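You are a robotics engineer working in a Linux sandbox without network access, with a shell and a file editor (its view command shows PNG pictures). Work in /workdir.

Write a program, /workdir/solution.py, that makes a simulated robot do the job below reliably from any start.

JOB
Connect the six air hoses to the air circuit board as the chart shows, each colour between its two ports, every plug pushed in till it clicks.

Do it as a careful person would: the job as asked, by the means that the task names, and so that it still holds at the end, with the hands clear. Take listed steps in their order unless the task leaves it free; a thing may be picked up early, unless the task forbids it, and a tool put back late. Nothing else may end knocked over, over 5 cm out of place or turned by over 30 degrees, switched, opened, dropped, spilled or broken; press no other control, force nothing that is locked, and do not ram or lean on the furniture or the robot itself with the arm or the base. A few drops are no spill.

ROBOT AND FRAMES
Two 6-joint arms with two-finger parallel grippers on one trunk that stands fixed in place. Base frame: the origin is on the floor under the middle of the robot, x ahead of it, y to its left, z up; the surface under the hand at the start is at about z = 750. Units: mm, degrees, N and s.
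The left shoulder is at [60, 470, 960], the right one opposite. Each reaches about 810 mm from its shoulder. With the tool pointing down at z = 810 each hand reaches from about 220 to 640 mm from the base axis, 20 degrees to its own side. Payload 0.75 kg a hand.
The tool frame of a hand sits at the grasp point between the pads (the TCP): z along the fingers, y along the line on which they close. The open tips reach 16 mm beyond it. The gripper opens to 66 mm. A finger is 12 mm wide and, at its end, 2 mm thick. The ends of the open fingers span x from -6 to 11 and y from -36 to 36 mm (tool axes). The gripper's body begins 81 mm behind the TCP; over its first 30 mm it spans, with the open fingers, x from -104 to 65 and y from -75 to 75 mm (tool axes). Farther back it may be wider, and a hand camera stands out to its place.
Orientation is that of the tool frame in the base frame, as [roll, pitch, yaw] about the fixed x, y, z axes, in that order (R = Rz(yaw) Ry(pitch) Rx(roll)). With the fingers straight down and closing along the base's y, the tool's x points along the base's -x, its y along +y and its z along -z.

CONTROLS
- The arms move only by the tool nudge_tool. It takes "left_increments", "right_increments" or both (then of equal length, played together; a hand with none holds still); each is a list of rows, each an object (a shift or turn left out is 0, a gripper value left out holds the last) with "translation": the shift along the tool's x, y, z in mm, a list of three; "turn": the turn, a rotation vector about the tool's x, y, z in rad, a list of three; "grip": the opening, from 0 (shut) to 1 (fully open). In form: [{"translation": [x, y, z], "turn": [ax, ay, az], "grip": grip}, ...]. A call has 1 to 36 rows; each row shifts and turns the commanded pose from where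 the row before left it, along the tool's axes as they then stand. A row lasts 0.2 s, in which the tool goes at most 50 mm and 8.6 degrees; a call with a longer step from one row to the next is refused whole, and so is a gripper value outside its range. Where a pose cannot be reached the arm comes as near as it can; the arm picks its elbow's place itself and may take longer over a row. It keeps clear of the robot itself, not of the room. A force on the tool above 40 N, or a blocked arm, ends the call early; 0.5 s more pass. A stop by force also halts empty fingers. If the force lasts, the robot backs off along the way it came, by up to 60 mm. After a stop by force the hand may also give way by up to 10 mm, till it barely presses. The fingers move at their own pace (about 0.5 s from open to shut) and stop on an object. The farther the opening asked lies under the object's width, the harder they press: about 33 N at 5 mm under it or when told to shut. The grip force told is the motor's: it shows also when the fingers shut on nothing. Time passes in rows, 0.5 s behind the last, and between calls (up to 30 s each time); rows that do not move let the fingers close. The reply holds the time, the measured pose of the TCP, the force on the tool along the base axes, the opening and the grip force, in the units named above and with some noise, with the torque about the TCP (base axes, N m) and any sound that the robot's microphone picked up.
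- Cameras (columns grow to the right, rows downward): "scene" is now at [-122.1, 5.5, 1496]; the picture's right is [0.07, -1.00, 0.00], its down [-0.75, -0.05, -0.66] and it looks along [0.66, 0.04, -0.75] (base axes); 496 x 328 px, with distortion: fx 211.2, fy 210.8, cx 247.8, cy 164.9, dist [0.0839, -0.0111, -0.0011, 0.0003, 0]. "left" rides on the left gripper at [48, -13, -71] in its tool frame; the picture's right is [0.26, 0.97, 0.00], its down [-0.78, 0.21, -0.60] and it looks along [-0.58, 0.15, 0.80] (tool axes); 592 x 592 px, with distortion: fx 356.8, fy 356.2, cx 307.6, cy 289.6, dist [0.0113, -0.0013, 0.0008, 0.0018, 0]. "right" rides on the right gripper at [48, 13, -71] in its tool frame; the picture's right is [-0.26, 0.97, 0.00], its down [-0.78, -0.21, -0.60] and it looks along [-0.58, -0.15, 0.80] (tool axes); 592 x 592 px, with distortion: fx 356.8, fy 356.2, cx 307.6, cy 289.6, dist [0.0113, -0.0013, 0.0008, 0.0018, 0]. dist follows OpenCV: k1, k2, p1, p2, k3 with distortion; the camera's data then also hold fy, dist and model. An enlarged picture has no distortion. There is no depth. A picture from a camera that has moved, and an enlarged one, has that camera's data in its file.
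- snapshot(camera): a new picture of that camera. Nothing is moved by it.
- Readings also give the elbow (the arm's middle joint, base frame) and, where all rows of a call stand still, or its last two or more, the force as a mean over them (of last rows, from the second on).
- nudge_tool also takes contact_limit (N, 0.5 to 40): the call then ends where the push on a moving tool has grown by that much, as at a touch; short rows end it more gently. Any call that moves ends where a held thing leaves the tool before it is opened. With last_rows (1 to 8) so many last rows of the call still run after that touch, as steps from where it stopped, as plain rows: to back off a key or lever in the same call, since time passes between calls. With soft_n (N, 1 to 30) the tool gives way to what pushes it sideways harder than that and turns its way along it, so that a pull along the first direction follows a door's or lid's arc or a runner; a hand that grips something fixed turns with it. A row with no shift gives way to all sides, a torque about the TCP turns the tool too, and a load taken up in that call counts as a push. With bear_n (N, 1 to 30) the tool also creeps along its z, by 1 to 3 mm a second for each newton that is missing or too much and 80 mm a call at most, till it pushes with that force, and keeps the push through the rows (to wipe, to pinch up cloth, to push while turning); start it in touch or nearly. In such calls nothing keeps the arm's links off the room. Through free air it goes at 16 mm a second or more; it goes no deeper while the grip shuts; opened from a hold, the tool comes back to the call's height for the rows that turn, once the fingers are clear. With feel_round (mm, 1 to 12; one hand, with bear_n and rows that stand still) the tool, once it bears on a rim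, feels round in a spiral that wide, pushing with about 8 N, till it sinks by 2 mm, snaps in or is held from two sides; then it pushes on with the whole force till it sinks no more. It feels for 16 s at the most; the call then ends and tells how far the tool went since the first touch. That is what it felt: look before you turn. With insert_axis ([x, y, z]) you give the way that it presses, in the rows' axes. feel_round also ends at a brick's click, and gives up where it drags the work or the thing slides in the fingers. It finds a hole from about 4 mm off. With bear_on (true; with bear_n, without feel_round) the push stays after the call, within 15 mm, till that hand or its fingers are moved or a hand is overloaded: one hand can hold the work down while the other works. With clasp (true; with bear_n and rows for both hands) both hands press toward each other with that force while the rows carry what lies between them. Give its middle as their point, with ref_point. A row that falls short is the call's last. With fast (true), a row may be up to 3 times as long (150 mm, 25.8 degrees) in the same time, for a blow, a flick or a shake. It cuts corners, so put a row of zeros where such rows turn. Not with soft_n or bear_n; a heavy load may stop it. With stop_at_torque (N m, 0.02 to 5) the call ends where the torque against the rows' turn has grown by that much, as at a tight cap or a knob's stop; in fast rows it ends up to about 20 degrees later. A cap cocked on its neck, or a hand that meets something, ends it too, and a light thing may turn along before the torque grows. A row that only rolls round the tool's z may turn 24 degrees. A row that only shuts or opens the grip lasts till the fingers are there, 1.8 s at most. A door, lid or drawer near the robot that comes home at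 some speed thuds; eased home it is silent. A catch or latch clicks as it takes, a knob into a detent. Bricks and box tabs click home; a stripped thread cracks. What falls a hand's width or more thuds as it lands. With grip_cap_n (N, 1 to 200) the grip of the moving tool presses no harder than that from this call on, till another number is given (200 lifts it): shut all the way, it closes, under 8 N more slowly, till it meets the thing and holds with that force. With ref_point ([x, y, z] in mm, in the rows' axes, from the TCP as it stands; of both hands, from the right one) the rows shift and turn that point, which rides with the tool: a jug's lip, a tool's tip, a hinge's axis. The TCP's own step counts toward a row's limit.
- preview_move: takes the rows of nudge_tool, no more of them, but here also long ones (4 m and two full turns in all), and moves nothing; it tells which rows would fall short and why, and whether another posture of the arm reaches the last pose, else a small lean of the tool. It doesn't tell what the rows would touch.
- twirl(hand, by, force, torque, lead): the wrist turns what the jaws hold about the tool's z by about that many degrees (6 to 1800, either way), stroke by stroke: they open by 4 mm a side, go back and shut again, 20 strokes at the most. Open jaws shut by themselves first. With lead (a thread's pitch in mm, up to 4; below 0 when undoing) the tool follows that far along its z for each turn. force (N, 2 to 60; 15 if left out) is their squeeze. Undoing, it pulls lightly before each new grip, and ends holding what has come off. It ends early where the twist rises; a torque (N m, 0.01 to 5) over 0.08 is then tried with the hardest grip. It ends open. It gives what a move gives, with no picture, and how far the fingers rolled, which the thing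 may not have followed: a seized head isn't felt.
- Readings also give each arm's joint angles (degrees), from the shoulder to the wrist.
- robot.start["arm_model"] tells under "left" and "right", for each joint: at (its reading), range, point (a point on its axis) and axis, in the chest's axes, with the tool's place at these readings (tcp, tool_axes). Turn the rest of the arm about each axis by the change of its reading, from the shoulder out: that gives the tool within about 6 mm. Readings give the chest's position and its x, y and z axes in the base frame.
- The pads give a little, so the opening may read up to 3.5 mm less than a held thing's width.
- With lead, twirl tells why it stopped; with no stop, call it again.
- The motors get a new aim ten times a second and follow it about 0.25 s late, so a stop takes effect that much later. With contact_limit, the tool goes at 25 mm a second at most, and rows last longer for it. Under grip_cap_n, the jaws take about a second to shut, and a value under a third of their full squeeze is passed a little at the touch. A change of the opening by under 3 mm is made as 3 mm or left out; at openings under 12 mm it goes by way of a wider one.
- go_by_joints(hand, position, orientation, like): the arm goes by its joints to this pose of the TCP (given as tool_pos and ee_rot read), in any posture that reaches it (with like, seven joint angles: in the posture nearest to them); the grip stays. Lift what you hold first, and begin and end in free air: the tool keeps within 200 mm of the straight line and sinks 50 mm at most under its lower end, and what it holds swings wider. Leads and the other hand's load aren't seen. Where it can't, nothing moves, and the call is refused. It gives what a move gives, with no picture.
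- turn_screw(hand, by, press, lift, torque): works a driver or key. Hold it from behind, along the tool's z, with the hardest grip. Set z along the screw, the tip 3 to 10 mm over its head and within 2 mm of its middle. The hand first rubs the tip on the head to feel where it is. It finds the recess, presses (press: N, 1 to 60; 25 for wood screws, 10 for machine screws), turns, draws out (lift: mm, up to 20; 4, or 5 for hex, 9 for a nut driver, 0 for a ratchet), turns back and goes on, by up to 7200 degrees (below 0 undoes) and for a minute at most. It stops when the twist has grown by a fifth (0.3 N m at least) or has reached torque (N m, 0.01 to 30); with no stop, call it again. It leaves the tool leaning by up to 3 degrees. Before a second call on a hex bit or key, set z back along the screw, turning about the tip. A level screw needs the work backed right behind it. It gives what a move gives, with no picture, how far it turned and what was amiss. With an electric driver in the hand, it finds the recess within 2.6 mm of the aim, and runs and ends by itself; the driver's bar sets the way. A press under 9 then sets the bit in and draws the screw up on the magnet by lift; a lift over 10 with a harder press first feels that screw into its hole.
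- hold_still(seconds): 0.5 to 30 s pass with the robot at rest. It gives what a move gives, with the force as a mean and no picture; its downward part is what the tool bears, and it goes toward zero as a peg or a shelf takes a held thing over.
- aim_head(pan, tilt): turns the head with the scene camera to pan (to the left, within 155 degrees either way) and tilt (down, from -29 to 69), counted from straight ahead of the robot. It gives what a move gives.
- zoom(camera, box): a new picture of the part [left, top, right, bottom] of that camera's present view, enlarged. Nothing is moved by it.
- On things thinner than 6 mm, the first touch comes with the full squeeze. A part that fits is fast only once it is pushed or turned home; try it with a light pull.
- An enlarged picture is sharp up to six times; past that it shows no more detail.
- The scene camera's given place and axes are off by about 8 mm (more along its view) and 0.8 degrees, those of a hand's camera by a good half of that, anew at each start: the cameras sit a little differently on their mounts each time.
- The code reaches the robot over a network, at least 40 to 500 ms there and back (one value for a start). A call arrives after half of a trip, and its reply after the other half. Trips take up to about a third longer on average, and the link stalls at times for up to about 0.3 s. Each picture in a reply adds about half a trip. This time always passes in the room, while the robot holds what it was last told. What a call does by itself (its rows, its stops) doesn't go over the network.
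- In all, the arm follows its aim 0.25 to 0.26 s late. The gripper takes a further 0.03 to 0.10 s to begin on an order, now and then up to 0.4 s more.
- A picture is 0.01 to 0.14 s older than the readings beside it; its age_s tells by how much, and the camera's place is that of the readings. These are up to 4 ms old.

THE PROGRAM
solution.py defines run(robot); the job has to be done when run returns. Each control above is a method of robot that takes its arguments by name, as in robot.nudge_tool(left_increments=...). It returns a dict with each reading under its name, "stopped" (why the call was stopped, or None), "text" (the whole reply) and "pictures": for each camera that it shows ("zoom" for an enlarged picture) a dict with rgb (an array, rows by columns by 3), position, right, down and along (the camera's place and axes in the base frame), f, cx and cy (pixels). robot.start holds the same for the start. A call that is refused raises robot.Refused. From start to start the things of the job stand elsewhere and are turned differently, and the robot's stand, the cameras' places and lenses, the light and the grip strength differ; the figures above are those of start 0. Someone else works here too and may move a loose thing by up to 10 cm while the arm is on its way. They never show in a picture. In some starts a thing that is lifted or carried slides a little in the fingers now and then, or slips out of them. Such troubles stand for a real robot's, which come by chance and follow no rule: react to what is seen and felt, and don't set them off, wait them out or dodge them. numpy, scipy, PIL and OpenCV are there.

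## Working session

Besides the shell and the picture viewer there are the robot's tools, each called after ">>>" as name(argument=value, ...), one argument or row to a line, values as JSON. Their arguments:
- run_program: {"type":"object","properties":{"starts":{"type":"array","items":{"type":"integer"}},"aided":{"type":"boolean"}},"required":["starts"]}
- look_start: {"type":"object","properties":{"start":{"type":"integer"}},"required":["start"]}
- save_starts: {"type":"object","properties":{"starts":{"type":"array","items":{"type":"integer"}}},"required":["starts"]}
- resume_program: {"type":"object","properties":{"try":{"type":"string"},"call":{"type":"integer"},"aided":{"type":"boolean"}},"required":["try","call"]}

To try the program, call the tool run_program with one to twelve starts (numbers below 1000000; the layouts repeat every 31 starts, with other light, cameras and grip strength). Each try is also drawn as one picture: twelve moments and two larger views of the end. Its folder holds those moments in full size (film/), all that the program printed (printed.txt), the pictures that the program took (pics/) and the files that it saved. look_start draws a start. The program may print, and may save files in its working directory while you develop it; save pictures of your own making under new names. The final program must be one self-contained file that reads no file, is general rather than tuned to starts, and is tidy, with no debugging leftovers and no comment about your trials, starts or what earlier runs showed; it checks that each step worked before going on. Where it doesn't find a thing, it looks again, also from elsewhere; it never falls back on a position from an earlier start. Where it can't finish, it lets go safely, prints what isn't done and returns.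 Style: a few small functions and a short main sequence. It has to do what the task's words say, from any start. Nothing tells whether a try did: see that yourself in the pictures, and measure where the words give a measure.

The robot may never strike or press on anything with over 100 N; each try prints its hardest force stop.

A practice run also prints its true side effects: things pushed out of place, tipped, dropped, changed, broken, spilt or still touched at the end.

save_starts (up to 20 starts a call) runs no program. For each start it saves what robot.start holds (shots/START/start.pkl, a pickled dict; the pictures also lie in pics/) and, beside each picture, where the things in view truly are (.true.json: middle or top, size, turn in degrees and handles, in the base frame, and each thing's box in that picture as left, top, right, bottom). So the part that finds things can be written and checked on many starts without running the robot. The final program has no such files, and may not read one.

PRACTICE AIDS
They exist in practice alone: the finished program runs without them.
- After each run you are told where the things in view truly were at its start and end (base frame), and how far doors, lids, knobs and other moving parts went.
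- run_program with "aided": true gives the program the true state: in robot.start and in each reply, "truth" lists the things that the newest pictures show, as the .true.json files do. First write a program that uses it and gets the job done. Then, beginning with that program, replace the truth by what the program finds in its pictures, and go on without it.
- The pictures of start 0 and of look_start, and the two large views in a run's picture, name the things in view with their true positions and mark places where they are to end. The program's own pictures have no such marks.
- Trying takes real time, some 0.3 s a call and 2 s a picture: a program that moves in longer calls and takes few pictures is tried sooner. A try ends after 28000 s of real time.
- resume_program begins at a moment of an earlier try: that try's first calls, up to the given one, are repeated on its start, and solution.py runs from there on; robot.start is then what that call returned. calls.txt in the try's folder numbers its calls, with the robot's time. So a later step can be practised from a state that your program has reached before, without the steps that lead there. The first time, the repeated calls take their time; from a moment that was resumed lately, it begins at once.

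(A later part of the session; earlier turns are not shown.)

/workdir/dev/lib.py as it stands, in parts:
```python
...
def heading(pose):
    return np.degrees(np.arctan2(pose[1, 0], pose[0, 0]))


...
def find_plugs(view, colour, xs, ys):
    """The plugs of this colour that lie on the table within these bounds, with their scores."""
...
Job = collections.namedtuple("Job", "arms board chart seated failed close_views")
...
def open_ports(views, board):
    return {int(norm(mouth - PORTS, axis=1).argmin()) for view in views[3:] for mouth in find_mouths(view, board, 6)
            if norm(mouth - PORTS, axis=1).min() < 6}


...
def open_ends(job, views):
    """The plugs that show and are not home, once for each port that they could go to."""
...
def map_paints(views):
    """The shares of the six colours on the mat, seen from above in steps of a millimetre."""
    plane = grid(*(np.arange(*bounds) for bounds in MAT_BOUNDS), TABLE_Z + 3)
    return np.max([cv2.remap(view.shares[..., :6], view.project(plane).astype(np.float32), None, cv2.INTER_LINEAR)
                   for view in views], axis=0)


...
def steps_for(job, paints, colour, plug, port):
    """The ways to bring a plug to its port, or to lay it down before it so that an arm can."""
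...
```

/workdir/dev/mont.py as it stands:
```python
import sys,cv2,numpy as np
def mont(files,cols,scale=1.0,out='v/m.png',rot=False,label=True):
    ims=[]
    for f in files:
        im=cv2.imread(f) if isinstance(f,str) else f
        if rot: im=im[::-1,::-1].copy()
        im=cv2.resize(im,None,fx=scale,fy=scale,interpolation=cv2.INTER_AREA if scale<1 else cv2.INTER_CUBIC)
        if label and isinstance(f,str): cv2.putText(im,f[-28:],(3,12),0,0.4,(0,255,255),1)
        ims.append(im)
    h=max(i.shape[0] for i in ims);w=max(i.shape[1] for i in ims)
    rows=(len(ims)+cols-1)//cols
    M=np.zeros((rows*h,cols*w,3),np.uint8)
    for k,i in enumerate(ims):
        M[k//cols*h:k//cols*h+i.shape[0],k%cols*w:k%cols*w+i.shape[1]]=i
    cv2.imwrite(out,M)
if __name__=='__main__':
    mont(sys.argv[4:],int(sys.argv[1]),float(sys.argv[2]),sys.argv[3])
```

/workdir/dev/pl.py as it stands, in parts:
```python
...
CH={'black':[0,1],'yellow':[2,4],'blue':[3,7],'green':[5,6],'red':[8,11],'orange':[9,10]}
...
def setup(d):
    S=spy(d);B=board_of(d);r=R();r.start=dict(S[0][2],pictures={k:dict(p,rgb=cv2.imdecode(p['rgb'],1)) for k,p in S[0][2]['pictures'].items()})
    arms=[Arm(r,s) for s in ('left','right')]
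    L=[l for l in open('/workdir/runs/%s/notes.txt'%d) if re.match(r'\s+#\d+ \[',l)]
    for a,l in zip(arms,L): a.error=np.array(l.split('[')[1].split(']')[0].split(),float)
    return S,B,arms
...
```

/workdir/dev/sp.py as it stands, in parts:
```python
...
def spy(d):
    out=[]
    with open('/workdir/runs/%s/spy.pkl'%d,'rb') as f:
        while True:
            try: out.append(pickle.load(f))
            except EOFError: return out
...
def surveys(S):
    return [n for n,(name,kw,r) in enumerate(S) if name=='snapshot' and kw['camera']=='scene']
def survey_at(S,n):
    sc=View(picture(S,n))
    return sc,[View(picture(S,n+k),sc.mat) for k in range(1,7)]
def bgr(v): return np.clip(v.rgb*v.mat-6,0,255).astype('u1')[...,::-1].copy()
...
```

>>> run_program(
  starts=[8,20,26,23,2,5,18,22],
  aided=true,
)

```text
start 8: the program ran to its end; ended at 960 s after 857 calls; force stops 2, the hardest at 40 N; side effects: none; picture: runs/039_start8/film.png
truly, at the start (base frame, mm): green air hose middle [379.0, 318.0, 753.0]; green hose plug middle [317.0, 214.0, 756.0], turned -150.0 degrees; orange air hose middle [293.0, -55.0, 755.0]; orange hose plug middle [310.0, 64.0, 756.0], turned -114.0 degrees; orange hose plug middle [259.0, -171.0, 756.0], turned 179.0 degrees; red air hose middle [286.0, -20.0, 753.0]; red hose plug middle [248.0, 131.0, 756.0], turned 173.0 degrees; red hose plug middle [329.0, -170.0, 756.0], turned 162.0 degrees; black air hose middle [515.0, 252.0, 753.0]; black hose plug middle [522.0, 373.0, 756.0], turned -177.0 degrees; black hose plug middle [508.0, 132.0, 756.0], turned -123.0 degrees; blue air hose middle [474.0, -73.0, 753.0]; blue hose plug middle [423.0, 101.0, 756.0], turned -70.0 degrees; blue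 hose plug middle [523.0, -247.0, 756.0], turned -166.0 degrees; yellow air hose middle [436.0, 75.0, 753.0]; yellow hose plug middle [424.0, 216.0, 756.0], turned 6.0 degrees
truly, at the end (base frame, mm): green air hose middle [483.0, 26.0, 783.0]; orange air hose middle [482.0, -143.0, 800.0]; orange hose plug middle [547.0, -119.0, 792.0], turned -93.0 degrees; orange hose plug middle [547.0, -174.0, 792.0], turned -89.0 degrees; red air hose middle [422.0, -280.0, 755.0]; red hose plug middle [547.0, -216.0, 792.0], turned -119.0 degrees; black air hose middle [479.0, 268.0, 787.0]; black hose plug middle [547.0, 296.0, 792.0], turned -93.0 degrees; blue air hose middle [462.0, 58.0, 778.0]; yellow air hose middle [471.0, 149.0, 785.0]; red sample lipstick middle [368.0, -389.0, 789.0], turned -90.0 degrees; green sample lipstick middle [340.0, -445.0, 789.0], turned -90.0 degrees; yellow sample lipstick middle [396.0, -445.0, 789.0], turned -90.0 degrees; purple sample lipstick middle [424.0, -389.0, 789.0], turned -90.0 degrees; pink sample lipstick middle [452.0, -445.0, 789.0], turned -90.0 degrees; orange sample lipstick middle [480.0, -389.0, 789.0], turned -90.0 degrees
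Not done: no plug has clicked in A

start 20: the program ran to its end; ended at 1169 s after 1020 calls; force stops 6, the hardest at 41 N; side effects: none; picture: runs/039_start20/film.png
truly, at the start (base frame, mm): green air hose middle [377.0, 45.0, 753.0]; green hose plug middle [351.0, 163.0, 756.0], turned 39.0 degrees; green hose plug middle [402.0, -74.0, 756.0], turned -177.0 degrees; orange air hose middle [265.0, -114.0, 753.0]; orange hose plug middle [283.0, 5.0, 756.0], turned -19.0 degrees; orange hose plug middle [246.0, -234.0, 756.0], turned 175.0 degrees; red air hose middle [332.0, -32.0, 753.0]; red hose plug middle [317.0, 123.0, 756.0], turned -178.0 degrees; red hose plug middle [347.0, -187.0, 756.0], turned 162.0 degrees; black air hose middle [391.0, 201.0, 754.0]; black hose plug middle [424.0, 318.0, 756.0], turned -14.0 degrees; black hose plug middle [355.0, 86.0, 756.0], turned -110.0 degrees; blue air hose middle [426.0, 27.0, 753.0]; blue hose plug middle [446.0, 207.0, 756.0], turned 173.0 degrees; blue hose plug middle [406.0, -153.0, 756.0], turned 172.0 degrees; yellow air hose middle [504.0, 146.0, 753.0]
truly, at the end (base frame, mm): green air hose middle [479.0, -10.0, 792.0]; orange air hose middle [483.0, -193.0, 790.0]; orange hose plug middle [547.0, -224.0, 792.0], turned 90.0 degrees; orange hose plug middle [547.0, -169.0, 793.0], turned 91.0 degrees; red air hose middle [468.0, -199.0, 780.0]; red hose plug middle [547.0, -127.0, 792.0], turned 91.0 degrees; red hose plug middle [547.0, -266.0, 792.0], turned -95.0 degrees; black air hose middle [480.0, 212.0, 787.0]; black hose plug middle [547.0, 246.0, 792.0], turned 6.0 degrees; black hose plug middle [547.0, 192.0, 792.0], turned 31.0 degrees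; blue air hose middle [468.0, 6.0, 806.0]; blue hose plug middle [547.0, 107.0, 792.0], turned 90.0 degrees; blue hose plug middle [547.0, -85.0, 792.0], turned 91.0 degrees; yellow air hose middle [471.0, 99.0, 782.0]; yellow hose plug middle [547.0, 150.0, 792.0], turned -90.0 degrees; yellow hose plug middle [547.0, 53.0, 792.0], turned 94.0 degrees
All six hoses are connected.

start 26: the program ran to its end; ended at 1036 s after 856 calls; force stops 0; side effects: none; picture: runs/039_start26/film.png
truly, at the start (base frame, mm): green air hose middle [297.0, 183.0, 753.0]; green hose plug middle [278.0, 302.0, 756.0], turned -165.0 degrees; green hose plug middle [314.0, 63.0, 756.0], turned -94.0 degrees; orange air hose middle [291.0, -236.0, 754.0]; orange hose plug middle [272.0, -116.0, 756.0], turned -81.0 degrees; orange hose plug middle [298.0, -356.0, 756.0], turned 175.0 degrees; red air hose middle [307.0, -101.0, 753.0]; red hose plug middle [352.0, 48.0, 756.0], turned 153.0 degrees; red hose plug middle [261.0, -250.0, 756.0], turned 102.0 degrees; black air hose middle [361.0, 90.0, 753.0]; black hose plug middle [406.0, 203.0, 756.0], turned 162.0 degrees; black hose plug middle [316.0, -22.0, 756.0], turned -28.0 degrees; blue air hose middle [388.0, -44.0, 753.0]; blue hose plug middle [358.0, 134.0, 756.0], turned -82.0 degrees; blue hose plug middle [418.0, -222.0, 756.0], turned 165.0 degrees; yellow air hose middle [525.0, 66.0, 753.0]
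truly, at the end (base frame, mm): green air hose middle [479.0, -70.0, 789.0]; green hose plug middle [547.0, -39.0, 792.0], turned -91.0 degrees; green hose plug middle [547.0, -94.0, 792.0], turned -89.0 degrees; orange air hose middle [479.0, -250.0, 785.0]; orange hose plug middle [547.0, -220.0, 792.0], turned -76.0 degrees; orange hose plug middle [547.0, -274.0, 792.0], turned -123.0 degrees; red air hose middle [468.0, -250.0, 782.0]; red hose plug middle [547.0, -178.0, 792.0], turned -148.0 degrees; red hose plug middle [547.0, -316.0, 792.0], turned -89.0 degrees; black air hose middle [480.0, 161.0, 786.0]; black hose plug middle [547.0, 141.0, 792.0], turned -88.0 degrees; blue air hose middle [461.0, -41.0, 780.0]; blue hose plug middle [547.0, 57.0, 792.0], turned -91.0 degrees; blue hose plug middle [547.0, -136.0, 792.0], turned 144.0 degrees; yellow air hose middle [472.0, 50.0, 782.0]; yellow hose plug middle [547.0, 99.0, 792.0], turned 90.0 degrees
All six hoses are connected.

start 23: the program ran to its end; ended at 27 s after 36 calls; force stops 0; side effects: none; picture: runs/039_start23/film.png
truly, at the start (base frame, mm): green air hose middle [300.0, 127.0, 753.0]; green hose plug middle [331.0, 244.0, 756.0], turned 171.0 degrees; green hose plug middle [268.0, 10.0, 756.0], turned -135.0 degrees; orange air hose middle [276.0, -192.0, 753.0]; orange hose plug middle [247.0, -75.0, 756.0], turned 3.0 degrees; orange hose plug middle [305.0, -310.0, 756.0], turned -162.0 degrees; red air hose middle [442.0, -227.0, 753.0]; red hose plug middle [380.0, -84.0, 756.0], turned -160.0 degrees; red hose plug middle [503.0, -370.0, 756.0], turned -180.0 degrees; black air hose middle [421.0, 198.0, 753.0]; black hose plug middle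 [469.0, 309.0, 756.0], turned 163.0 degrees; black hose plug middle [372.0, 88.0, 756.0], turned -144.0 degrees; blue air hose middle [532.0, -132.0, 753.0]; blue hose plug middle [510.0, 47.0, 756.0], turned -81.0 degrees; blue hose plug middle [544.0, -312.0, 756.0], turned 149.0 degrees; yellow air hose middle [521.0, -7.0, 753.0]
truly, at the end (base frame, mm): green air hose middle [300.0, 127.0, 753.0]; green hose plug middle [331.0, 244.0, 756.0], turned 171.0 degrees; green hose plug middle [268.0, 10.0, 756.0], turned -135.0 degrees; orange air hose middle [276.0, -192.0, 753.0]; orange hose plug middle [247.0, -75.0, 756.0], turned 3.0 degrees; orange hose plug middle [305.0, -310.0, 756.0], turned -162.0 degrees; red air hose middle [442.0, -227.0, 753.0]; red hose plug middle [380.0, -84.0, 756.0], turned -160.0 degrees; red hose plug middle [503.0, -370.0, 756.0], turned -180.0 degrees; black air hose middle [421.0, 198.0, 753.0]; black hose plug middle [469.0, 309.0, 756.0], turned 163.0 degrees; black hose plug middle [372.0, 88.0, 756.0], turned -144.0 degrees; blue air hose middle [532.0, -132.0, 753.0]; blue hose plug middle [510.0, 47.0, 756.0], turned -81.0 degrees; blue hose plug middle [544.0, -312.0, 756.0], turned 149.0 degrees; yellow air hose middle [521.0, -7.0, 753.0]
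Not done: no hose is connected, as the board or its chart could not be made out.

start 2: the program ran to its end; ended at 1443 s after 1331 calls; force stops 6, the hardest at 40 N; side effects: none; picture: runs/039_start2/film.png
truly, at the start (base frame, mm): green air hose middle [219.0, 4.0, 753.0]; green hose plug middle [227.0, 125.0, 756.0], turned -178.0 degrees; orange air hose middle [345.0, -284.0, 753.0]; orange hose plug middle [343.0, -163.0, 756.0], turned -10.0 degrees; orange hose plug middle [346.0, -405.0, 756.0], turned -175.0 degrees; red air hose middle [313.0, -96.0, 753.0]; red hose plug middle [293.0, 59.0, 756.0], turned -176.0 degrees; red hose plug middle [332.0, -251.0, 756.0], turned 151.0 degrees; black air hose middle [456.0, 129.0, 754.0]; black hose plug middle [455.0, 250.0, 756.0], turned 0.0 degrees; black hose plug middle [456.0, 8.0, 756.0], turned -90.0 degrees; blue air hose middle [398.0, -151.0, 753.0]; blue hose plug middle [361.0, 26.0, 756.0], turned -169.0 degrees; blue hose plug middle [436.0, -328.0, 756.0], turned -169.0 degrees; yellow air hose middle [449.0, 24.0, 753.0]; yellow hose plug middle [468.0, 163.0, 756.0], turned -8.0 degrees
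truly, at the end (base frame, mm): green air hose middle [429.0, -118.0, 787.0]; green hose plug middle [497.0, -89.0, 792.0], turned -90.0 degrees; green hose plug middle [497.0, -143.0, 792.0], turned -90.0 degrees; orange air hose middle [435.0, -306.0, 776.0]; orange hose plug middle [497.0, -270.0, 792.0], turned -90.0 degrees; orange hose plug middle [497.0, -324.0, 792.0], turned -88.0 degrees; red air hose middle [418.0, -301.0, 782.0]; red hose plug middle [497.0, -228.0, 792.0], turned 68.0 degrees; red hose plug middle [497.0, -366.0, 792.0], turned 89.0 degrees; black air hose middle [465.0, 88.0, 783.0]; blue air hose middle [412.0, -89.0, 778.0]; blue hose plug middle [497.0, -186.0, 792.0], turned -107.0 degrees; yellow air hose middle [451.0, 4.0, 807.0]; tall black liner middle [414.0, 425.0, 781.0], turned -90.0 degrees; red sample lipstick middle [318.0, -539.0, 789.0], turned -90.0 degrees; tall black liner middle [414.0, 373.0, 781.0], turned -90.0 degrees
All six hoses are connected.

start 5: the program ran to its end; ended at 892 s after 850 calls; force stops 2, the hardest at 51 N; side effects: none; picture: runs/039_start5/film.png
truly, at the start (base frame, mm): green air hose middle [262.0, 79.0, 753.0]; green hose plug middle [272.0, 199.0, 756.0], turned -178.0 degrees; green hose plug middle [253.0, -42.0, 756.0], turned -98.0 degrees; red air hose middle [311.0, -242.0, 753.0]; red hose plug middle [293.0, -86.0, 756.0], turned 174.0 degrees; red hose plug middle [330.0, -397.0, 756.0], turned 153.0 degrees; black air hose middle [265.0, -77.0, 753.0]; black hose plug middle [297.0, 40.0, 756.0], turned 163.0 degrees; black hose plug middle [240.0, -195.0, 756.0], turned 168.0 degrees; blue air hose middle [346.0, -48.0, 753.0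]; blue hose plug middle [368.0, 131.0, 756.0], turned 170.0 degrees; blue hose plug middle [340.0, -228.0, 756.0], turned -179.0 degrees; yellow air hose middle [452.0, -43.0, 753.0]; yellow hose plug middle [460.0, 98.0, 756.0], turned -1.0 degrees; yellow hose plug middle [444.0, -184.0, 756.0], turned 176.0 degrees; tall black liner middle [466.0, 347.0, 781.0], turned -90.0 degrees
truly, at the end (base frame, mm): green air hose middle [433.0, -122.0, 777.0]; green hose plug middle [497.0, -143.0, 792.0], turned -93.0 degrees; orange air hose middle [430.0, -302.0, 787.0]; orange hose plug middle [497.0, -324.0, 792.0], turned -92.0 degrees; orange hose plug middle [497.0, -270.0, 792.0], turned -88.0 degrees; red air hose middle [418.0, -301.0, 782.0]; red hose plug middle [497.0, -228.0, 792.0], turned 130.0 degrees; red hose plug middle [497.0, -366.0, 792.0], turned 87.0 degrees; black air hose middle [431.0, 112.0, 783.0]; black hose plug middle [497.0, 146.0, 792.0], turned -82.0 degrees; black hose plug middle [497.0, 92.0, 792.0], turned -107.0 degrees; blue air hose middle [411.0, -95.0, 782.0]; blue hose plug middle [497.0, 7.0, 792.0], turned -99.0 degrees; blue hose plug middle [497.0, -185.0, 792.0], turned -55.0 degrees; yellow air hose middle [421.0, 0.0, 784.0]; yellow hose plug middle [497.0, 50.0, 792.0], turned -91.0 degrees
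All six hoses are connected.

start 18: the program ran to its end; ended at 1253 s after 1067 calls; force stops 1, the hardest at 40 N; side effects: none; picture: runs/039_start18/film.png
truly, at the start (base frame, mm): green air hose middle [252.0, 137.0, 753.0]; green hose plug middle [279.0, 255.0, 756.0], turned 173.0 degrees; green hose plug middle [224.0, 19.0, 756.0], turned -133.0 degrees; orange air hose middle [253.0, -144.0, 753.0]; orange hose plug middle [265.0, -23.0, 756.0], turned -17.0 degrees; orange hose plug middle [238.0, -264.0, 756.0], turned 178.0 degrees; red air hose middle [312.0, -71.0, 753.0]; red hose plug middle [284.0, 82.0, 756.0], turned -173.0 degrees; red hose plug middle [339.0, -225.0, 756.0], turned 152.0 degrees; black air hose middle [327.0, 45.0, 753.0]; black hose plug middle [330.0, 166.0, 756.0], turned -175.0 degrees; black hose plug middle [324.0, -75.0, 756.0], turned -122.0 degrees; blue air hose middle [484.0, -32.0, 753.0]; blue hose plug middle [475.0, 148.0, 756.0], turned -178.0 degrees; blue hose plug middle [493.0, -213.0, 756.0], turned -179.0 degrees; yellow air hose middle [412.0, -6.0, 753.0]
truly, at the end (base frame, mm): green air hose middle [429.0, -71.0, 788.0]; green hose plug middle [497.0, -39.0, 792.0], turned -90.0 degrees; green hose plug middle [497.0, -94.0, 792.0], turned -89.0 degrees; orange air hose middle [431.0, -252.0, 779.0]; orange hose plug middle [497.0, -219.0, 792.0], turned -94.0 degrees; orange hose plug middle [497.0, -274.0, 792.0], turned -88.0 degrees; red air hose middle [418.0, -250.0, 781.0]; red hose plug middle [497.0, -178.0, 792.0], turned 126.0 degrees; red hose plug middle [497.0, -316.0, 792.0], turned 93.0 degrees; black air hose middle [430.0, 162.0, 784.0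]; black hose plug middle [497.0, 196.0, 792.0], turned -79.0 degrees; black hose plug middle [497.0, 141.0, 792.0], turned 138.0 degrees; blue air hose middle [410.0, -42.0, 784.0]; blue hose plug middle [497.0, 58.0, 792.0], turned -91.0 degrees; blue hose plug middle [496.0, -136.0, 792.0], turned -91.0 degrees; yellow air hose middle [422.0, 52.0, 785.0]
All six hoses are connected.

start 22: the program ran to its end; ended at 1323 s after 945 calls; force stops 4, the hardest at 40 N; side effects: none; picture: runs/039_start22/film.png
truly, at the start (base frame, mm): green air hose middle [248.0, 295.0, 753.0]; green hose plug middle [261.0, 415.0, 756.0], turned -180.0 degrees; green hose plug middle [235.0, 175.0, 756.0], turned -126.0 degrees; orange air hose middle [227.0, -111.0, 756.0]; orange hose plug middle [244.0, 9.0, 756.0], turned -9.0 degrees; orange hose plug middle [205.0, -230.0, 756.0], turned 171.0 degrees; red air hose middle [272.0, -79.0, 753.0]; red hose plug middle [249.0, 75.0, 756.0], turned -177.0 degrees; red hose plug middle [295.0, -234.0, 756.0], turned 167.0 degrees; black air hose middle [301.0, 136.0, 753.0]; black hose plug middle [260.0, 250.0, 756.0], turned -154.0 degrees; black hose plug middle [342.0, 22.0, 756.0], turned -100.0 degrees; blue air hose middle [483.0, -40.0, 753.0]; blue hose plug middle [479.0, 141.0, 756.0], turned -180.0 degrees; blue hose plug middle [487.0, -221.0, 756.0], turned 180.0 degrees; yellow air hose middle [414.0, 46.0, 753.0]
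truly, at the end (base frame, mm): green air hose middle [430.0, 28.0, 786.0]; green hose plug middle [497.0, 61.0, 792.0], turned 111.0 degrees; green hose plug middle [497.0, 7.0, 792.0], turned 85.0 degrees; orange air hose middle [428.0, -147.0, 794.0]; orange hose plug middle [497.0, -120.0, 792.0], turned -90.0 degrees; orange hose plug middle [497.0, -174.0, 792.0], turned -90.0 degrees; red air hose middle [418.0, -149.0, 780.0]; red hose plug middle [497.0, -216.0, 792.0], turned -76.0 degrees; black air hose middle [386.0, 247.0, 777.0]; black hose plug middle [342.0, 191.0, 756.0], turned 27.0 degrees; black hose plug middle [497.0, 241.0, 792.0], turned 89.0 degrees; blue air hose middle [413.0, 59.0, 779.0]; blue hose plug middle [497.0, 157.0, 792.0], turned 90.0 degrees; blue hose plug middle [497.0, -36.0, 792.0], turned 90.0 degrees; yellow air hose middle [421.0, 149.0, 784.0]; yellow hose plug middle [497.0, 199.0, 792.0], turned -99.0 degrees
Not done: no plug has clicked in G
```

```bash
cd /workdir && python3 dev/dg.py 039_start8,039_start22,039_start23 200
```

```text
== 039_start22 17 steps Not done: no plug has clicked in G
#153 t=210 yellow IN left cost 4.0 [348.3 52.9] -74 tilt 25 roll 0 0 seated 2 failed 0
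       #156 look (([-1.9, -2.8, -3. ]), 50) | #165 down -2 [2.5 1.7 6.2] [-7.4, 10.8, 15.3] | #167 width 10.6 | #173 held [-2.9 -0.3 -5.9 2.1 0.1] 0.55 0.72
#187 t=268 blue P right cost 1.3 [446.6 -74.4] -50 tilt 25 roll 10 0 seated 2 failed 1
       #190 look (([0.4, -2.2, -3. ]), 73) | #199 down -2 [-0.4 3.1 1.9] [-9.5, -10.1, 9.2] | #201 width 10.6 | #207 held [6.3 -0.8 -0.2 -4.3 -1.2] 0.47 0.57
#324 t=471 red DOWN right cost 1.3 [295.2 -216. ] -81 tilt 25 roll 0 0 seated 4 failed 2
       #327 look (([2.7, -3.1, -1.5]), 82) | #336 down -2 [0.3 0.3 1.8] [-8.8, -10.8, 14.2] | #338 width 10.9 | #345 held [-2.9 -0. 1.9 -1. -0.5] 0.64 0.76 | #358 enter [-4.1 -0.1 -0.4] [-3. 1.4 -0.8] [-3.3 1.7 -0.8] | #371 enter [-3.5 0.9 0.3] [-0.6 -0.3 -0.5] [4.5 -0.1 -0.9] | #378 push 16:0.3 18:2.5 20:4.8 True pull -0.2
#392 t=562 red A right cost 2.0 [258. -26.1] 128 tilt 25 roll 0 0 seated 5 failed 2
       #395 look (([4.2, 3.6, 1.5]), 47) | #404 down -2 [0.1 -1.5 1.2] [-6.8, -12.6, 9.2] | #406 STOP the force on the tool | #408 width 10.9 | #414 held [-1. 0.2 0.9 -0.1 -0.1] 0.53 0.67 | #427 enter [-3.3 0.2 -0. ] [1.4 0.4 0.3] [5.4 0.6 0.4] | #432 push 16:0.4 18:3.7 True pull -0.1
#446 t=636 black 1 left cost 4.8 [371.9 118.7] -176 tilt 15 roll 0 0 seated 6 failed 2
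       #449 look (([2. , -0.9, -1.5]), 36) | #459 down -6 [0. 1. 0.3] [-1.9, 2.9, 14.5] | #461 width 5.0
#582 t=832 black 1 left cost 3.5 [355.4 109.3] -174 tilt 15 roll 0 0 seated 8 failed 3
       #585 look (([0.7, -0.7, -1.5]), 45) | #595 down -6 [0. -0.5 -0. ] [-4.6, 7.8, 13.7] | #597 width 10.9 | #604 held [-0.3 0.7 8.7 -3.7 1.9] 0.26 0.39 | #617 enter [-5.9 0.4 -0.5] [-1.9 -0.3 0.1] [4.4 1.5 -0.4] | #633 STOP the force on the tool | #637 push 16:0.1 18:0.4 20:0.7 22:1.2 24:2.7 26:4.0 28:4.6 31:5.0 False pull -3.0 | #642 held [-2.4 -0.6 8.2 -23.3 -1.9] 0.21 0.42 | #655 enter [-4.1 0.3 -0.6] [7.2 2.2 4. ] [13.8 3.9 5.5] | #666 STOP the force on the tool | #674 push 16:0.1 18:0.3 20:0.6 22:1.1 24:5.9 26:6.5 28:7.5 31:7.7 False pull -5.1 | #679 cal left 0 0.5 1.3 False | #680 held [-2.8 -1.1 9.7 -7.8 -1.1] 0.11 0.38 | #693 STOP the force on the tool | #694 enter [-4.2 0.3 -0.3] [7.8 4.9 2.3] [12.3 4.5 5.7] | #712 push 16:0.5 18:0.8 20:1.0 22:1.3 24:1.2 26:1.4 28:1.6 31:-15.3 False pull -17.3
#834 t=1161 orange UP right cost 10.5 [267.5 -164.5] -159 tilt -25 roll 10 RELAY REV seated 10 failed 4
       #837 look (([2. , -1.6, 0. ]), 82) | #846 down -2 [-1.1 -1.8 3.3] [-11.7, -8.5, 22.5] | #848 width 10.9
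#865 t=1211 orange UP right cost 3.5 [280.3 -167.3] -127 tilt 15 roll -20 0 seated 10 failed 5
       #868 look (([3.8, -2.1, 1.5]), 82) | #877 down -2 [-0.2 0.5 5.9] [1.0, -7.2, 21.5] | #879 width 10.9 | #885 held [-1.1 -0.2 -2.8 1.8 -1. ] 0.37 0.79 | #898 enter [-3.6 0.7 0.7] [0.6 -0.3 0.4] [3.2 0.1 0.6] | #907 push 16:0.0 18:1.4 20:3.7 22:9.1 True pull -0.3 | #921 search None
EP
       
== 039_start23 0 steps Not done: no hose is connected, as the board or its chart could not be made out.
== 039_start8 15 steps Not done: no plug has clicked in A
#40 t=39 black 1 left cost 3.5 [515.1 126.4] -90 tilt 25 roll 10 0 seated 0 failed 0
       #43 look (([2. , -2.4, -4.5]), 57) | #52 down -2 [0.4 3.3 4.2] [-9.7, 6.6, 8.5] | #54 width 11.0 | #61 held [-0. -0.1 0.7 -4.6 -0.1] 0.16 0.61 | #74 enter [-3.9 0.8 -1. ] [-2.2 -1.5 -0.3] [-1.8 -1.8 -1. ] | #87 enter [-3.4 0.1 -0.4] [-0.3 -0.2 -0.7] [6.3 -0.7 -1.4] | #90 push 16:3.7 True pull -0.1
#266 t=294 yellow IN left cost 5.3 [451.7 -72.1] -84 tilt 35 roll 10 0 seated 4 failed 0
       #269 look (([0.6, 1.2, 0. ]), 59) | #278 down -2 [2.3 2.6 4.5] [-4.0, 5.5, 7.8] | #280 width 10.8 | #287 held [-5.3 0.3 -2.9 1.9 0.9] 0.35 0.7 | #300 enter [-4.5 0.5 0.6] [-3. 0.4 -1.2] [-2.8 -0.7 -1. ] | #313 enter [-2.9 -0.6 0.9] [0.7 -0.8 -0. ] [7.2 -1.1 -0.6] | #316 push 16:2.2 True pull -0.2
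#437 t=479 green X left cost 4.1 [312. 58.] -179 tilt 35 roll 0 -10 seated 7 failed 0
       #440 look (([2.4, -3. , -6. ]), 45) (([2.4, -3.1, -6. ]), 44) | #449 down -2 [-1.4 1.7 2.5] [-9.6, 12.5, 10.1] | #451 width 0.0
#463 t=513 green X left cost 3.0 [315.4 84.8] 171 tilt 35 roll 0 -10 seated 7 failed 1
       #466 look (([0. , -2.4, -4.5]), 59) (([0.3, -3.1, -6. ]), 57) | #474 down 2 [-5.4 1.9 11.6] [-1.3, 8.9, 13.4] | #476 width 0.0
#488 t=547 green X left cost 3.6 [324.5 115.7] 159 tilt 25 roll -10 -20 seated 7 failed 2
       #491 look (([-0.5, -1.9, -0. ]), 74) | #500 down -2 [0.1 0.4 4.6] [-4.3, 3.1, 13.0] | #502 width 11.0 | #508 held [-1. -0.4 -1.1 -0.1 -0.4] 0.2 0.59 | #520 STOP the force on the tool | #522 STOP the force on the tool | #523 enter [-4.4 0.1 0.5] [1.5 -0.1 0.5] [5.2 -0.6 -1.5] | #535 push 16:0.0 18:1.2 20:3.0 22:8.0 True pull -0.0
#549 t=617 orange UP right cost 2.8 [256.2 -181.2] -105 tilt 15 roll -10 0 seated 8 failed 2
       #552 look (([-1.3, 0.5, -1.5]), 68) | #561 down -2 [0.6 0. 4.8] [-0.5, -6.0, 21.2] | #563 width 11.0 | #570 held [-4.2 0.1 5.9 -17.6 -1. ] 0.51 0.67
#584 t=664 red DOWN right cost 1.7 [329. -177.2] -55 tilt 25 roll 0 0 seated 8 failed 3
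       #587 look (([-1.1, 2.2, -1.5]), 73) | #596 down -2 [0.4 -0.1 1.3] [-1.0, -0.9, 10.9] | #598 width 11.0 | #605 held [-1. -0.3 1.7 -0.7 -1.2] 0.58 0.76 | #618 enter [-5.1 -0.7 -0.7] [0.8 -0.4 1. ] [7.2 -0.4 1.4] | #625 push 16:0.4 18:0.7 20:2.5 True pull -0.1 | #639 search 2.155759334564209
#663 t=746 orange UP right cost 2.5 [359.3 -145. ] -99 tilt 25 roll -10 0 seated 9 failed 3
       #666 look (([1.8, -1.1, -0. ]), 76) (([1.7, -1. , -0. ]), 76) | #675 down -2 [-1.5 1.5 4.1] [-11.8, -16.7, 10.3] | #677 width 10.6 | #684 held [13.2 2.4 1.3 -1.2 2.7] 0.26 0.7 | #697 enter [-3.5 -0.2 0.4] [-0.1 0.4 -0.6] [3.7 1.7 -0.5] | #710 push 16:0.1 18:0.4 20:1.0 22:3.0 24:6.9 26:11.0 False pull -0.0 | #716 held [-11.4 -1.4 3. -7. -3. ] 0.29 0.74 | #729 enter [-3. 0.9 0.7] [-2.2 1. -0.1] [2.9 0.6 0.3] | #736 push 16:0.6 18:1.8 20:7.8 True pull -0.1 | #750 search 1.713494668682987
#774 t=865 orange B right cost 1.7 [317.5 -193.3] -165 tilt 25 roll 10 0 seated 10 failed 3
       #777 look (([-2.3, -2.6, -0. ]), 77) | #786 down -2 [-3.7 -2. 3.5] [3.9, 5.3, 12.6] | #788 width 10.8 | #794 held [3.7 0.5 -0.4 -0.3 0.2] 0.55 0.7 | #807 enter [-3.1 -0.1 0.1] [1.1 1. -0.3] [3.9 1.4 -1.3] | #819 push 16:0.2 18:0.5 20:0.7 22:2.6 24:8.8 True pull 0.0 | #833 search None
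EP
       
```

```bash
cd /workdir && cat dev/dg.py dev/fin.py dev/sp.py dev/pl.py dev/ed.py; for s in 8 22; do echo == $s; grep STEP runs/039_start$s/notes.txt; done
```

```text
"""digest: only steps that failed or needed retries. dg.py run [maxlines]"""
import sys,glob,re
for d in sorted(sum((glob.glob('/workdir/runs/%s*'%a if '_' not in a else '/workdir/runs/%s'%a) for a in sys.argv[1].split(',')),[])):
    L=open(d+'/notes.txt').read().split('\n');mx=int(sys.argv[2]) if len(sys.argv)>2 else 12
    blocks=[[]]
    for l in L:
        if l.startswith(('STEP','NO STEP')): blocks.append([])
        blocks[-1].append(l)
    print('==',d[14:],len(blocks)-1,'steps',open(d+'/printed.txt').read().strip()[-80:])
    for b in blocks[1:]:
        t='\n'.join(b)
        good=t.count(' enter ')==1 and re.search(r'True pull',t) and not re.search('STOP|pop|search|REFUSED|False',t)
        if good: continue
        out=[]
        for l in b:
            if re.search(r' cal .*True| waits |heard: snap',l) or not l: continue
            l=re.sub(r'\s+',' ',l).replace('[ ','[').replace('np.float64','')
            if ' look ' in l: l=l.replace('array','')
            if 'STOP' in l: l=re.sub(r'STOP.*?hand\): (.{22}).*',r'STOP \1',l)
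            if ' push ' in l: l=re.sub(r',-?\d+\.\d','',l)
            out.append(l.strip())
        print(out[0][5:]); 
        if mx: print('      ',' | '.join(out[1:mx])[:900])
"""top view of the last survey of these runs"""
import sys; sys.path.insert(0,'/workdir/dev')
from sp import *
from mont import mont
ims=[]
for d in sys.argv[1:]:
    d,_,k=d.partition(':')
    S=spy(d);B=board_of(d)
    ns=surveys(S); n=ns[-1] if not k else max(x for x in ns if x<=int(k))
    sc,vs=survey_at(S,n)
    P=apply(B,grid(np.arange(60,-300 if k else -190,-1.0),np.arange(320,-320,-1.0),-30))
    im=np.zeros(P.shape,np.float32)
    for v in (vs[0],vs[2],vs[1],vs[3],vs[5],vs[4]):
        c=v.colours(P); m=cv2.erode((c.min(-1)>0.01).astype('u1'),np.ones((5,5)))>0; im[m]=c[m]
    im=np.clip(im*sc.mat-6,0,255).astype('u1')[...,::-1].copy()
    cv2.putText(im,'%s #%d'%(d,n),(3,im.shape[0]-5),0,0.5,(0,255,255),1);ims.append(im)
mont(ims,2,1,'v/m.png')
"""helpers on a run's spy log"""
import pickle,glob,re,sys,cv2,numpy as np
from lib import *
import lib
np.set_printoptions(precision=1,suppress=True,linewidth=190)
lib.note=lambda *a,**k:None
def spy(d):
    out=[]
    with open('/workdir/runs/%s/spy.pkl'%d,'rb') as f:
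        while True:
            try: out.append(pickle.load(f))
            except EOFError: return out
def picture(S,n):
    p=list(S[n][2]['pictures'].values())[0]
    return dict(p,rgb=cv2.imdecode(p['rgb'],1))
def board_of(d):
    l=[l for l in open('/workdir/runs/%s/notes.txt'%d) if ' board ' in l][-1]
    v=[float(x) for x in re.findall(r'-?\d+\.?\d*(?:e-?\d+)?',l.split('board')[1])]
    return frame(rot('z',v[3]),v[:3])
def surveys(S):
    return [n for n,(name,kw,r) in enumerate(S) if name=='snapshot' and kw['camera']=='scene']
def survey_at(S,n):
    sc=View(picture(S,n))
    return sc,[View(picture(S,n+k),sc.mat) for k in range(1,7)]
def bgr(v): return np.clip(v.rgb*v.mat-6,0,255).astype('u1')[...,::-1].copy()
def show(S,side,a,b):
    for n in range(a,b+1):
        name,kw,r=S[n]
        rows=kw.get(side+'_increments')
        print(n,name[:5],(len(rows),[round(sum(x.get('translation',[0]*3)[k] for x in rows),1) for k in range(3)]) if rows else '',r and (r.get('time_s'),r.get(side+'_tool_pos'),r.get(side+'_force'),r.get(side+'_gripper_width')),r and [l[:90] for l in r['text'].split('\n') if l.startswith(('heard','stopped'))])
def fol(d):
    out={}
    with open('/workdir/runs/%s/follow.pkl'%d,'rb') as f:
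        while True:
            try: x=pickle.load(f); out[x[0]]=x
            except EOFError: return out
def sh(d,a,b):
    F=fol(d);print(d)
    for n in range(a,b+1):
        if n in F:
            _,side,q0,path,leads,free,extra,cmd,q,r=F[n]
            print(n,side[0],'dq',path[-1]-q0,'cmd-goal',cmd-path[-1],'err',q-path[-1],r)
"""offline planner on recorded surveys: pl.py run[:call] ..."""
import sys,time; sys.path.insert(0,'/workdir/dev')
from sp import *
CH={'black':[0,1],'yellow':[2,4],'blue':[3,7],'green':[5,6],'red':[8,11],'orange':[9,10]}
class R: pass
def setup(d):
    S=spy(d);B=board_of(d);r=R();r.start=dict(S[0][2],pictures={k:dict(p,rgb=cv2.imdecode(p['rgb'],1)) for k,p in S[0][2]['pictures'].items()})
    arms=[Arm(r,s) for s in ('left','right')]
    L=[l for l in open('/workdir/runs/%s/notes.txt'%d) if re.match(r'\s+#\d+ \[',l)]
    for a,l in zip(arms,L): a.error=np.array(l.split('[')[1].split(']')[0].split(),float)
    return S,B,arms
if __name__=='__main__':
  for d in sys.argv[1:]:
    d,_,k=d.partition(':')
    S,B,arms=setup(d)
    for n in ([max(x for x in surveys(S) if x<=int(k))] if k else surveys(S)[1:]):
        sc,vs=survey_at(S,n)
        E=open_ports(vs,B)
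        seated={p for c in CH for p in CH[c] if p not in E and plug_in_port(vs[3:],c,B@shift(*PORTS[p])) is not None}
        job=Job(arms,B,CH,seated,[],[]);W=[]
        lib.note=lambda *a:W.append(a[1]);t=time.time()
        s=plan(job,map_paints(vs),open_ends(job,vs))
        roll=lambda m: round(np.degrees(np.arctan2(m[2,1],m[2,2])))
        print(d,n,'%.1fs'%(time.time()-t),len(seated),s and (s.colour,PORT_NAMES[s.port],s.arm.side,round(float(s.cost),1),(s.plug@shift(-23))[:3,3],round(heading(s.plug)),roll(s.lean),'RELAY'+' REV'*int(s.hold[0,0]>0) if s.goal is None else roll(s.goal)),W[0])
def sub(f,a,b):
    f='/workdir/src/'+f if '/' not in f else f
    s=open(f).read(); assert s.count(a)==1,(f,a,s.count(a)); open(f,'w').write(s.replace(a,b))
def fn(f,name,new):
    """replace a top-level function"""
    import re
    f='/workdir/src/'+f; s=open(f).read()
    m=re.search(r'^def %s\(.*?(?=^\S|\Z)'%name,s[:],re.S|re.M) 
    i=s.index('def %s('%name); j=re.search(r'\n\n\n|\Z',s[i:]).start()+i
    open(f,'w').write((s[:i]+new.strip('\n')+s[j:]).rstrip('\n')+'\n')
== 8
STEP #40 t=39 black 1 left cost 3.5 [515.1 126.4] -90 tilt 25 roll 10 0  seated 0 failed 0
STEP #104 t=115 black G left cost 3.7 [464.3 403.5] 68 tilt 25 roll 0 0  seated 1 failed 0
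STEP #158 t=176 blue P right cost 4.2 [ 526.9 -254.9] -74 tilt 25 roll 0 10  seated 2 failed 0
STEP #212 t=238 blue 3 left cost 1.6 [418.8 151.1] 47 tilt 25 roll 0 0  seated 3 failed 0
STEP #266 t=294 yellow IN left cost 5.3 [451.7 -72.1] -84 tilt 35 roll 10 0  seated 4 failed 0
STEP #330 t=365 yellow 2 left cost 1.9 [396.7 279.6] 88 tilt 25 roll 0 0  seated 5 failed 0
STEP #384 t=422 green OUT left cost 3.0 [449.4 418.9] 58 tilt 25 roll 0 -10  seated 6 failed 0
STEP #437 t=479 green X left cost 4.1 [312.  58.] -179 tilt 35 roll 0 -10  seated 7 failed 0
STEP #463 t=513 green X left cost 3.0 [315.4  84.8] 171 tilt 35 roll 0 -10  seated 7 failed 1
STEP #488 t=547 green X left cost 3.6 [324.5 115.7] 159 tilt 25 roll -10 -20  seated 7 failed 2
STEP #549 t=617 orange UP right cost 2.8 [ 256.2 -181.2] -105 tilt 15 roll -10 0  seated 8 failed 2
STEP #584 t=664 red DOWN right cost 1.7 [ 329.  -177.2] -55 tilt 25 roll 0 0  seated 8 failed 3
STEP #663 t=746 orange UP right cost 2.5 [ 359.3 -145. ] -99 tilt 25 roll -10 0  seated 9 failed 3
STEP #774 t=865 orange B right cost 1.7 [ 317.5 -193.3] -165 tilt 25 roll 10 0  seated 10 failed 3
NO STEP
== 22
STEP #40 t=48 blue 3 left cost 3.9 [477.7 155.9] 84 tilt 15 roll -10 0  seated 0 failed 0
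STEP #91 t=122 yellow 2 left cost 1.6 [402.  201.5] 92 tilt 25 roll 0 0  seated 1 failed 0
STEP #153 t=210 yellow IN left cost 4.0 [348.3  52.9] -74 tilt 25 roll 0 0  seated 2 failed 0
STEP #187 t=268 blue P right cost 1.3 [446.6 -74.4] -50 tilt 25 roll 10 0  seated 2 failed 1
STEP #221 t=325 blue P right cost 1.6 [325.7 -27.2] -69 tilt 25 roll 10 0  seated 2 failed 2
STEP #271 t=395 yellow IN left cost 3.8 [308.5 135.9] -90 tilt 25 roll 0 0  seated 3 failed 2
STEP #324 t=471 red DOWN right cost 1.3 [ 295.2 -216. ] -81 tilt 25 roll 0 0  seated 4 failed 2
STEP #392 t=562 red A right cost 2.0 [258.  -26.1] 128 tilt 25 roll 0 0  seated 5 failed 2
STEP #446 t=636 black 1 left cost 4.8 [371.9 118.7] -176 tilt 15 roll 0 0  seated 6 failed 2
STEP #473 t=680 green OUT left cost 1.8 [257.9 428.5] 81 tilt 25 roll 0 0  seated 6 failed 3
STEP #529 t=758 green X left cost 1.6 [265.4  29. ] -164 tilt 25 roll 0 -10  seated 7 failed 3
STEP #582 t=832 black 1 left cost 3.5 [355.4 109.3] -174 tilt 15 roll 0 0  seated 8 failed 3
STEP #728 t=1019 black 1 left cost 3.4 [384.6 222. ] -68 tilt 25 roll -10 0  seated 8 failed 4
STEP #781 t=1091 orange B right cost 7.5 [231.9 -12.4] 70 tilt 15 roll 10 0  seated 9 failed 4
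STEP #834 t=1161 orange UP right cost 10.5 [ 267.5 -164.5] -159 tilt -25 roll 10 RELAY REV  seated 10 failed 4
STEP #865 t=1211 orange UP right cost 3.5 [ 280.3 -167.3] -127 tilt 15 roll -20 0  seated 10 failed 5
NO STEP
```

```bash
cd /workdir && cat runs/039_start23/notes.txt; python3 dev/fin.py 039_start8:639 039_start8:850 039_start22:781 039_start22:930
```

```text
  #12 board [583.7 -78.5 792. ] 0.32024699493152636 5
  #20 board [581.4 -78.4 792. ] 0.17932481308335263 4
  #28 board [584.7 -74.2 792. ] -0.04722445825556133 5
  #36 board [580.4 -78.9 792. ] 0.5262411594326386 6
```

View /workdir/v/m.png

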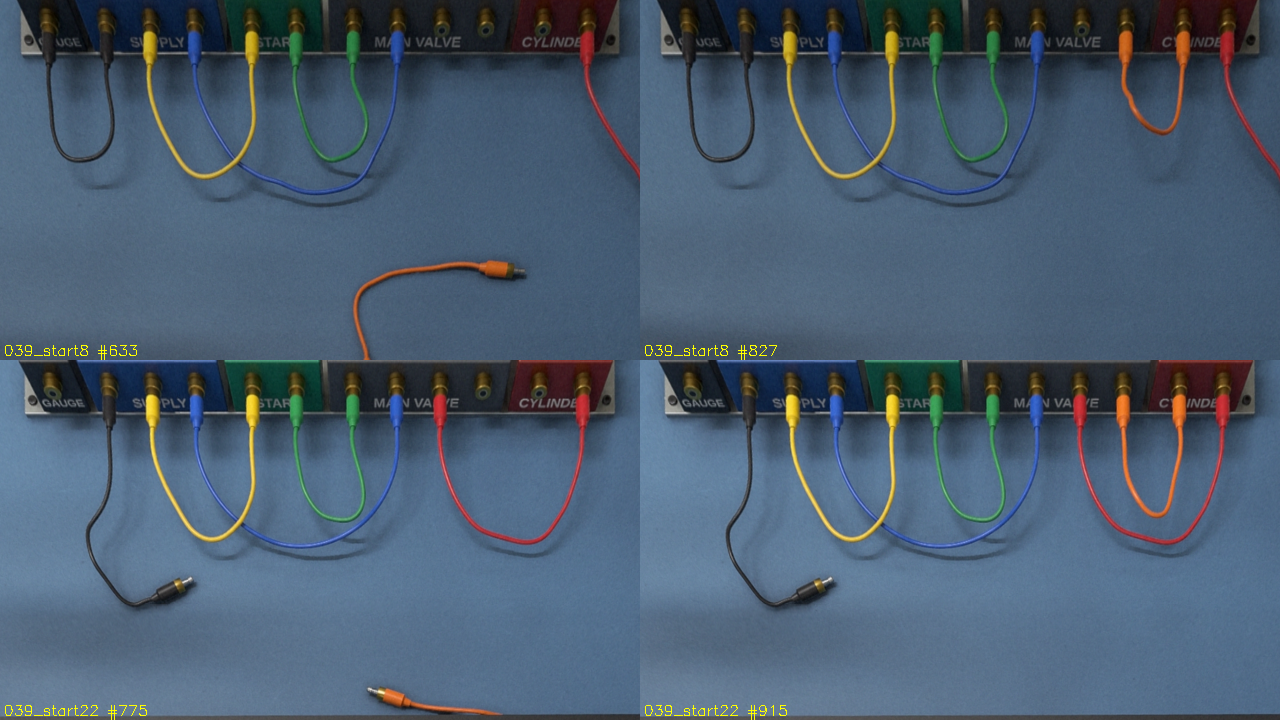

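```bash
cd /workdir && cat > dev/t1.py <<'E'
import sys; sys.path.insert(0,'/workdir/dev')
from pl import *
from mont import mont
ims=[]
for d,k in (('039_start8',850),('039_start22',930)):
    S,B,arms=setup(d); n=max(x for x in surveys(S) if x<=k)
    sc,vs=survey_at(S,n)
    ims.append(cv2.resize(bgr(sc),None,fx=2,fy=2))
    E=open_ports(vs,B); seated=set(range(12))-E
    job=Job(arms,B,CH,seated,[],[])
    for e in open_ends(job,vs):
        print(d,e.colour,e.port,e.plug[:3,3],heading(e.plug),e.score)
        for s in steps_for(job,map_paints(vs),e.colour,e.plug,e.port): print('   ',s.arm.side,round(s.cost,1),s.goal is None,s.hold[0,0])
    for v in vs:
        for c in ('red','black'):
            print([(c,p[:2,3],round(heading(p)),round(s,2)) for p,s in find_plugs(v,c,(100,700),(-700,700))],end='')
    print()
S=spy('039_start23'); sc,vs=survey_at(S,surveys(S)[0]); ims.append(cv2.resize(bgr(sc),None,fx=2,fy=2)); ims.append(bgr(vs[4]))
mont(ims,2,0.7,'v/m.png')
E
python3 dev/t1.py; cat dev/mont.py
```

```text
[][][][][][][][][][][][]
039_start22 black 0 [349.8 185.6 756. ] -61.49999999999999 0.4003890373966831
    right 99.0 True 0.9659258262890684
    right 81.1 False -0.90630778703665
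    right 90.1 True -0.90630778703665
    right 83.6 False -0.8191520442889917
    right 93.1 True -0.8191520442889917
[][('black', array([349.8, 185.6]), -61, np.float64(0.4))][][][][][][('black', array([350.7, 185.8]), -60, np.float64(0.36))][('red', array([549.8, -59.5]), 8, np.float64(0.18))][][][]
import sys,cv2,numpy as np
def mont(files,cols,scale=1.0,out='v/m.png',rot=False,label=True):
    ims=[]
    for f in files:
        im=cv2.imread(f) if isinstance(f,str) else f
        if rot: im=im[::-1,::-1].copy()
        im=cv2.resize(im,None,fx=scale,fy=scale,interpolation=cv2.INTER_AREA if scale<1 else cv2.INTER_CUBIC)
        if label and isinstance(f,str): cv2.putText(im,f[-28:],(3,12),0,0.4,(0,255,255),1)
        ims.append(im)
    h=max(i.shape[0] for i in ims);w=max(i.shape[1] for i in ims)
    rows=(len(ims)+cols-1)//cols
    M=np.zeros((rows*h,cols*w,3),np.uint8)
    for k,i in enumerate(ims):
        M[k//cols*h:k//cols*h+i.shape[0],k%cols*w:k%cols*w+i.shape[1]]=i
    cv2.imwrite(out,M)
if __name__=='__main__':
    mont(sys.argv[4:],int(sys.argv[1]),float(sys.argv[2]),sys.argv[3])
```

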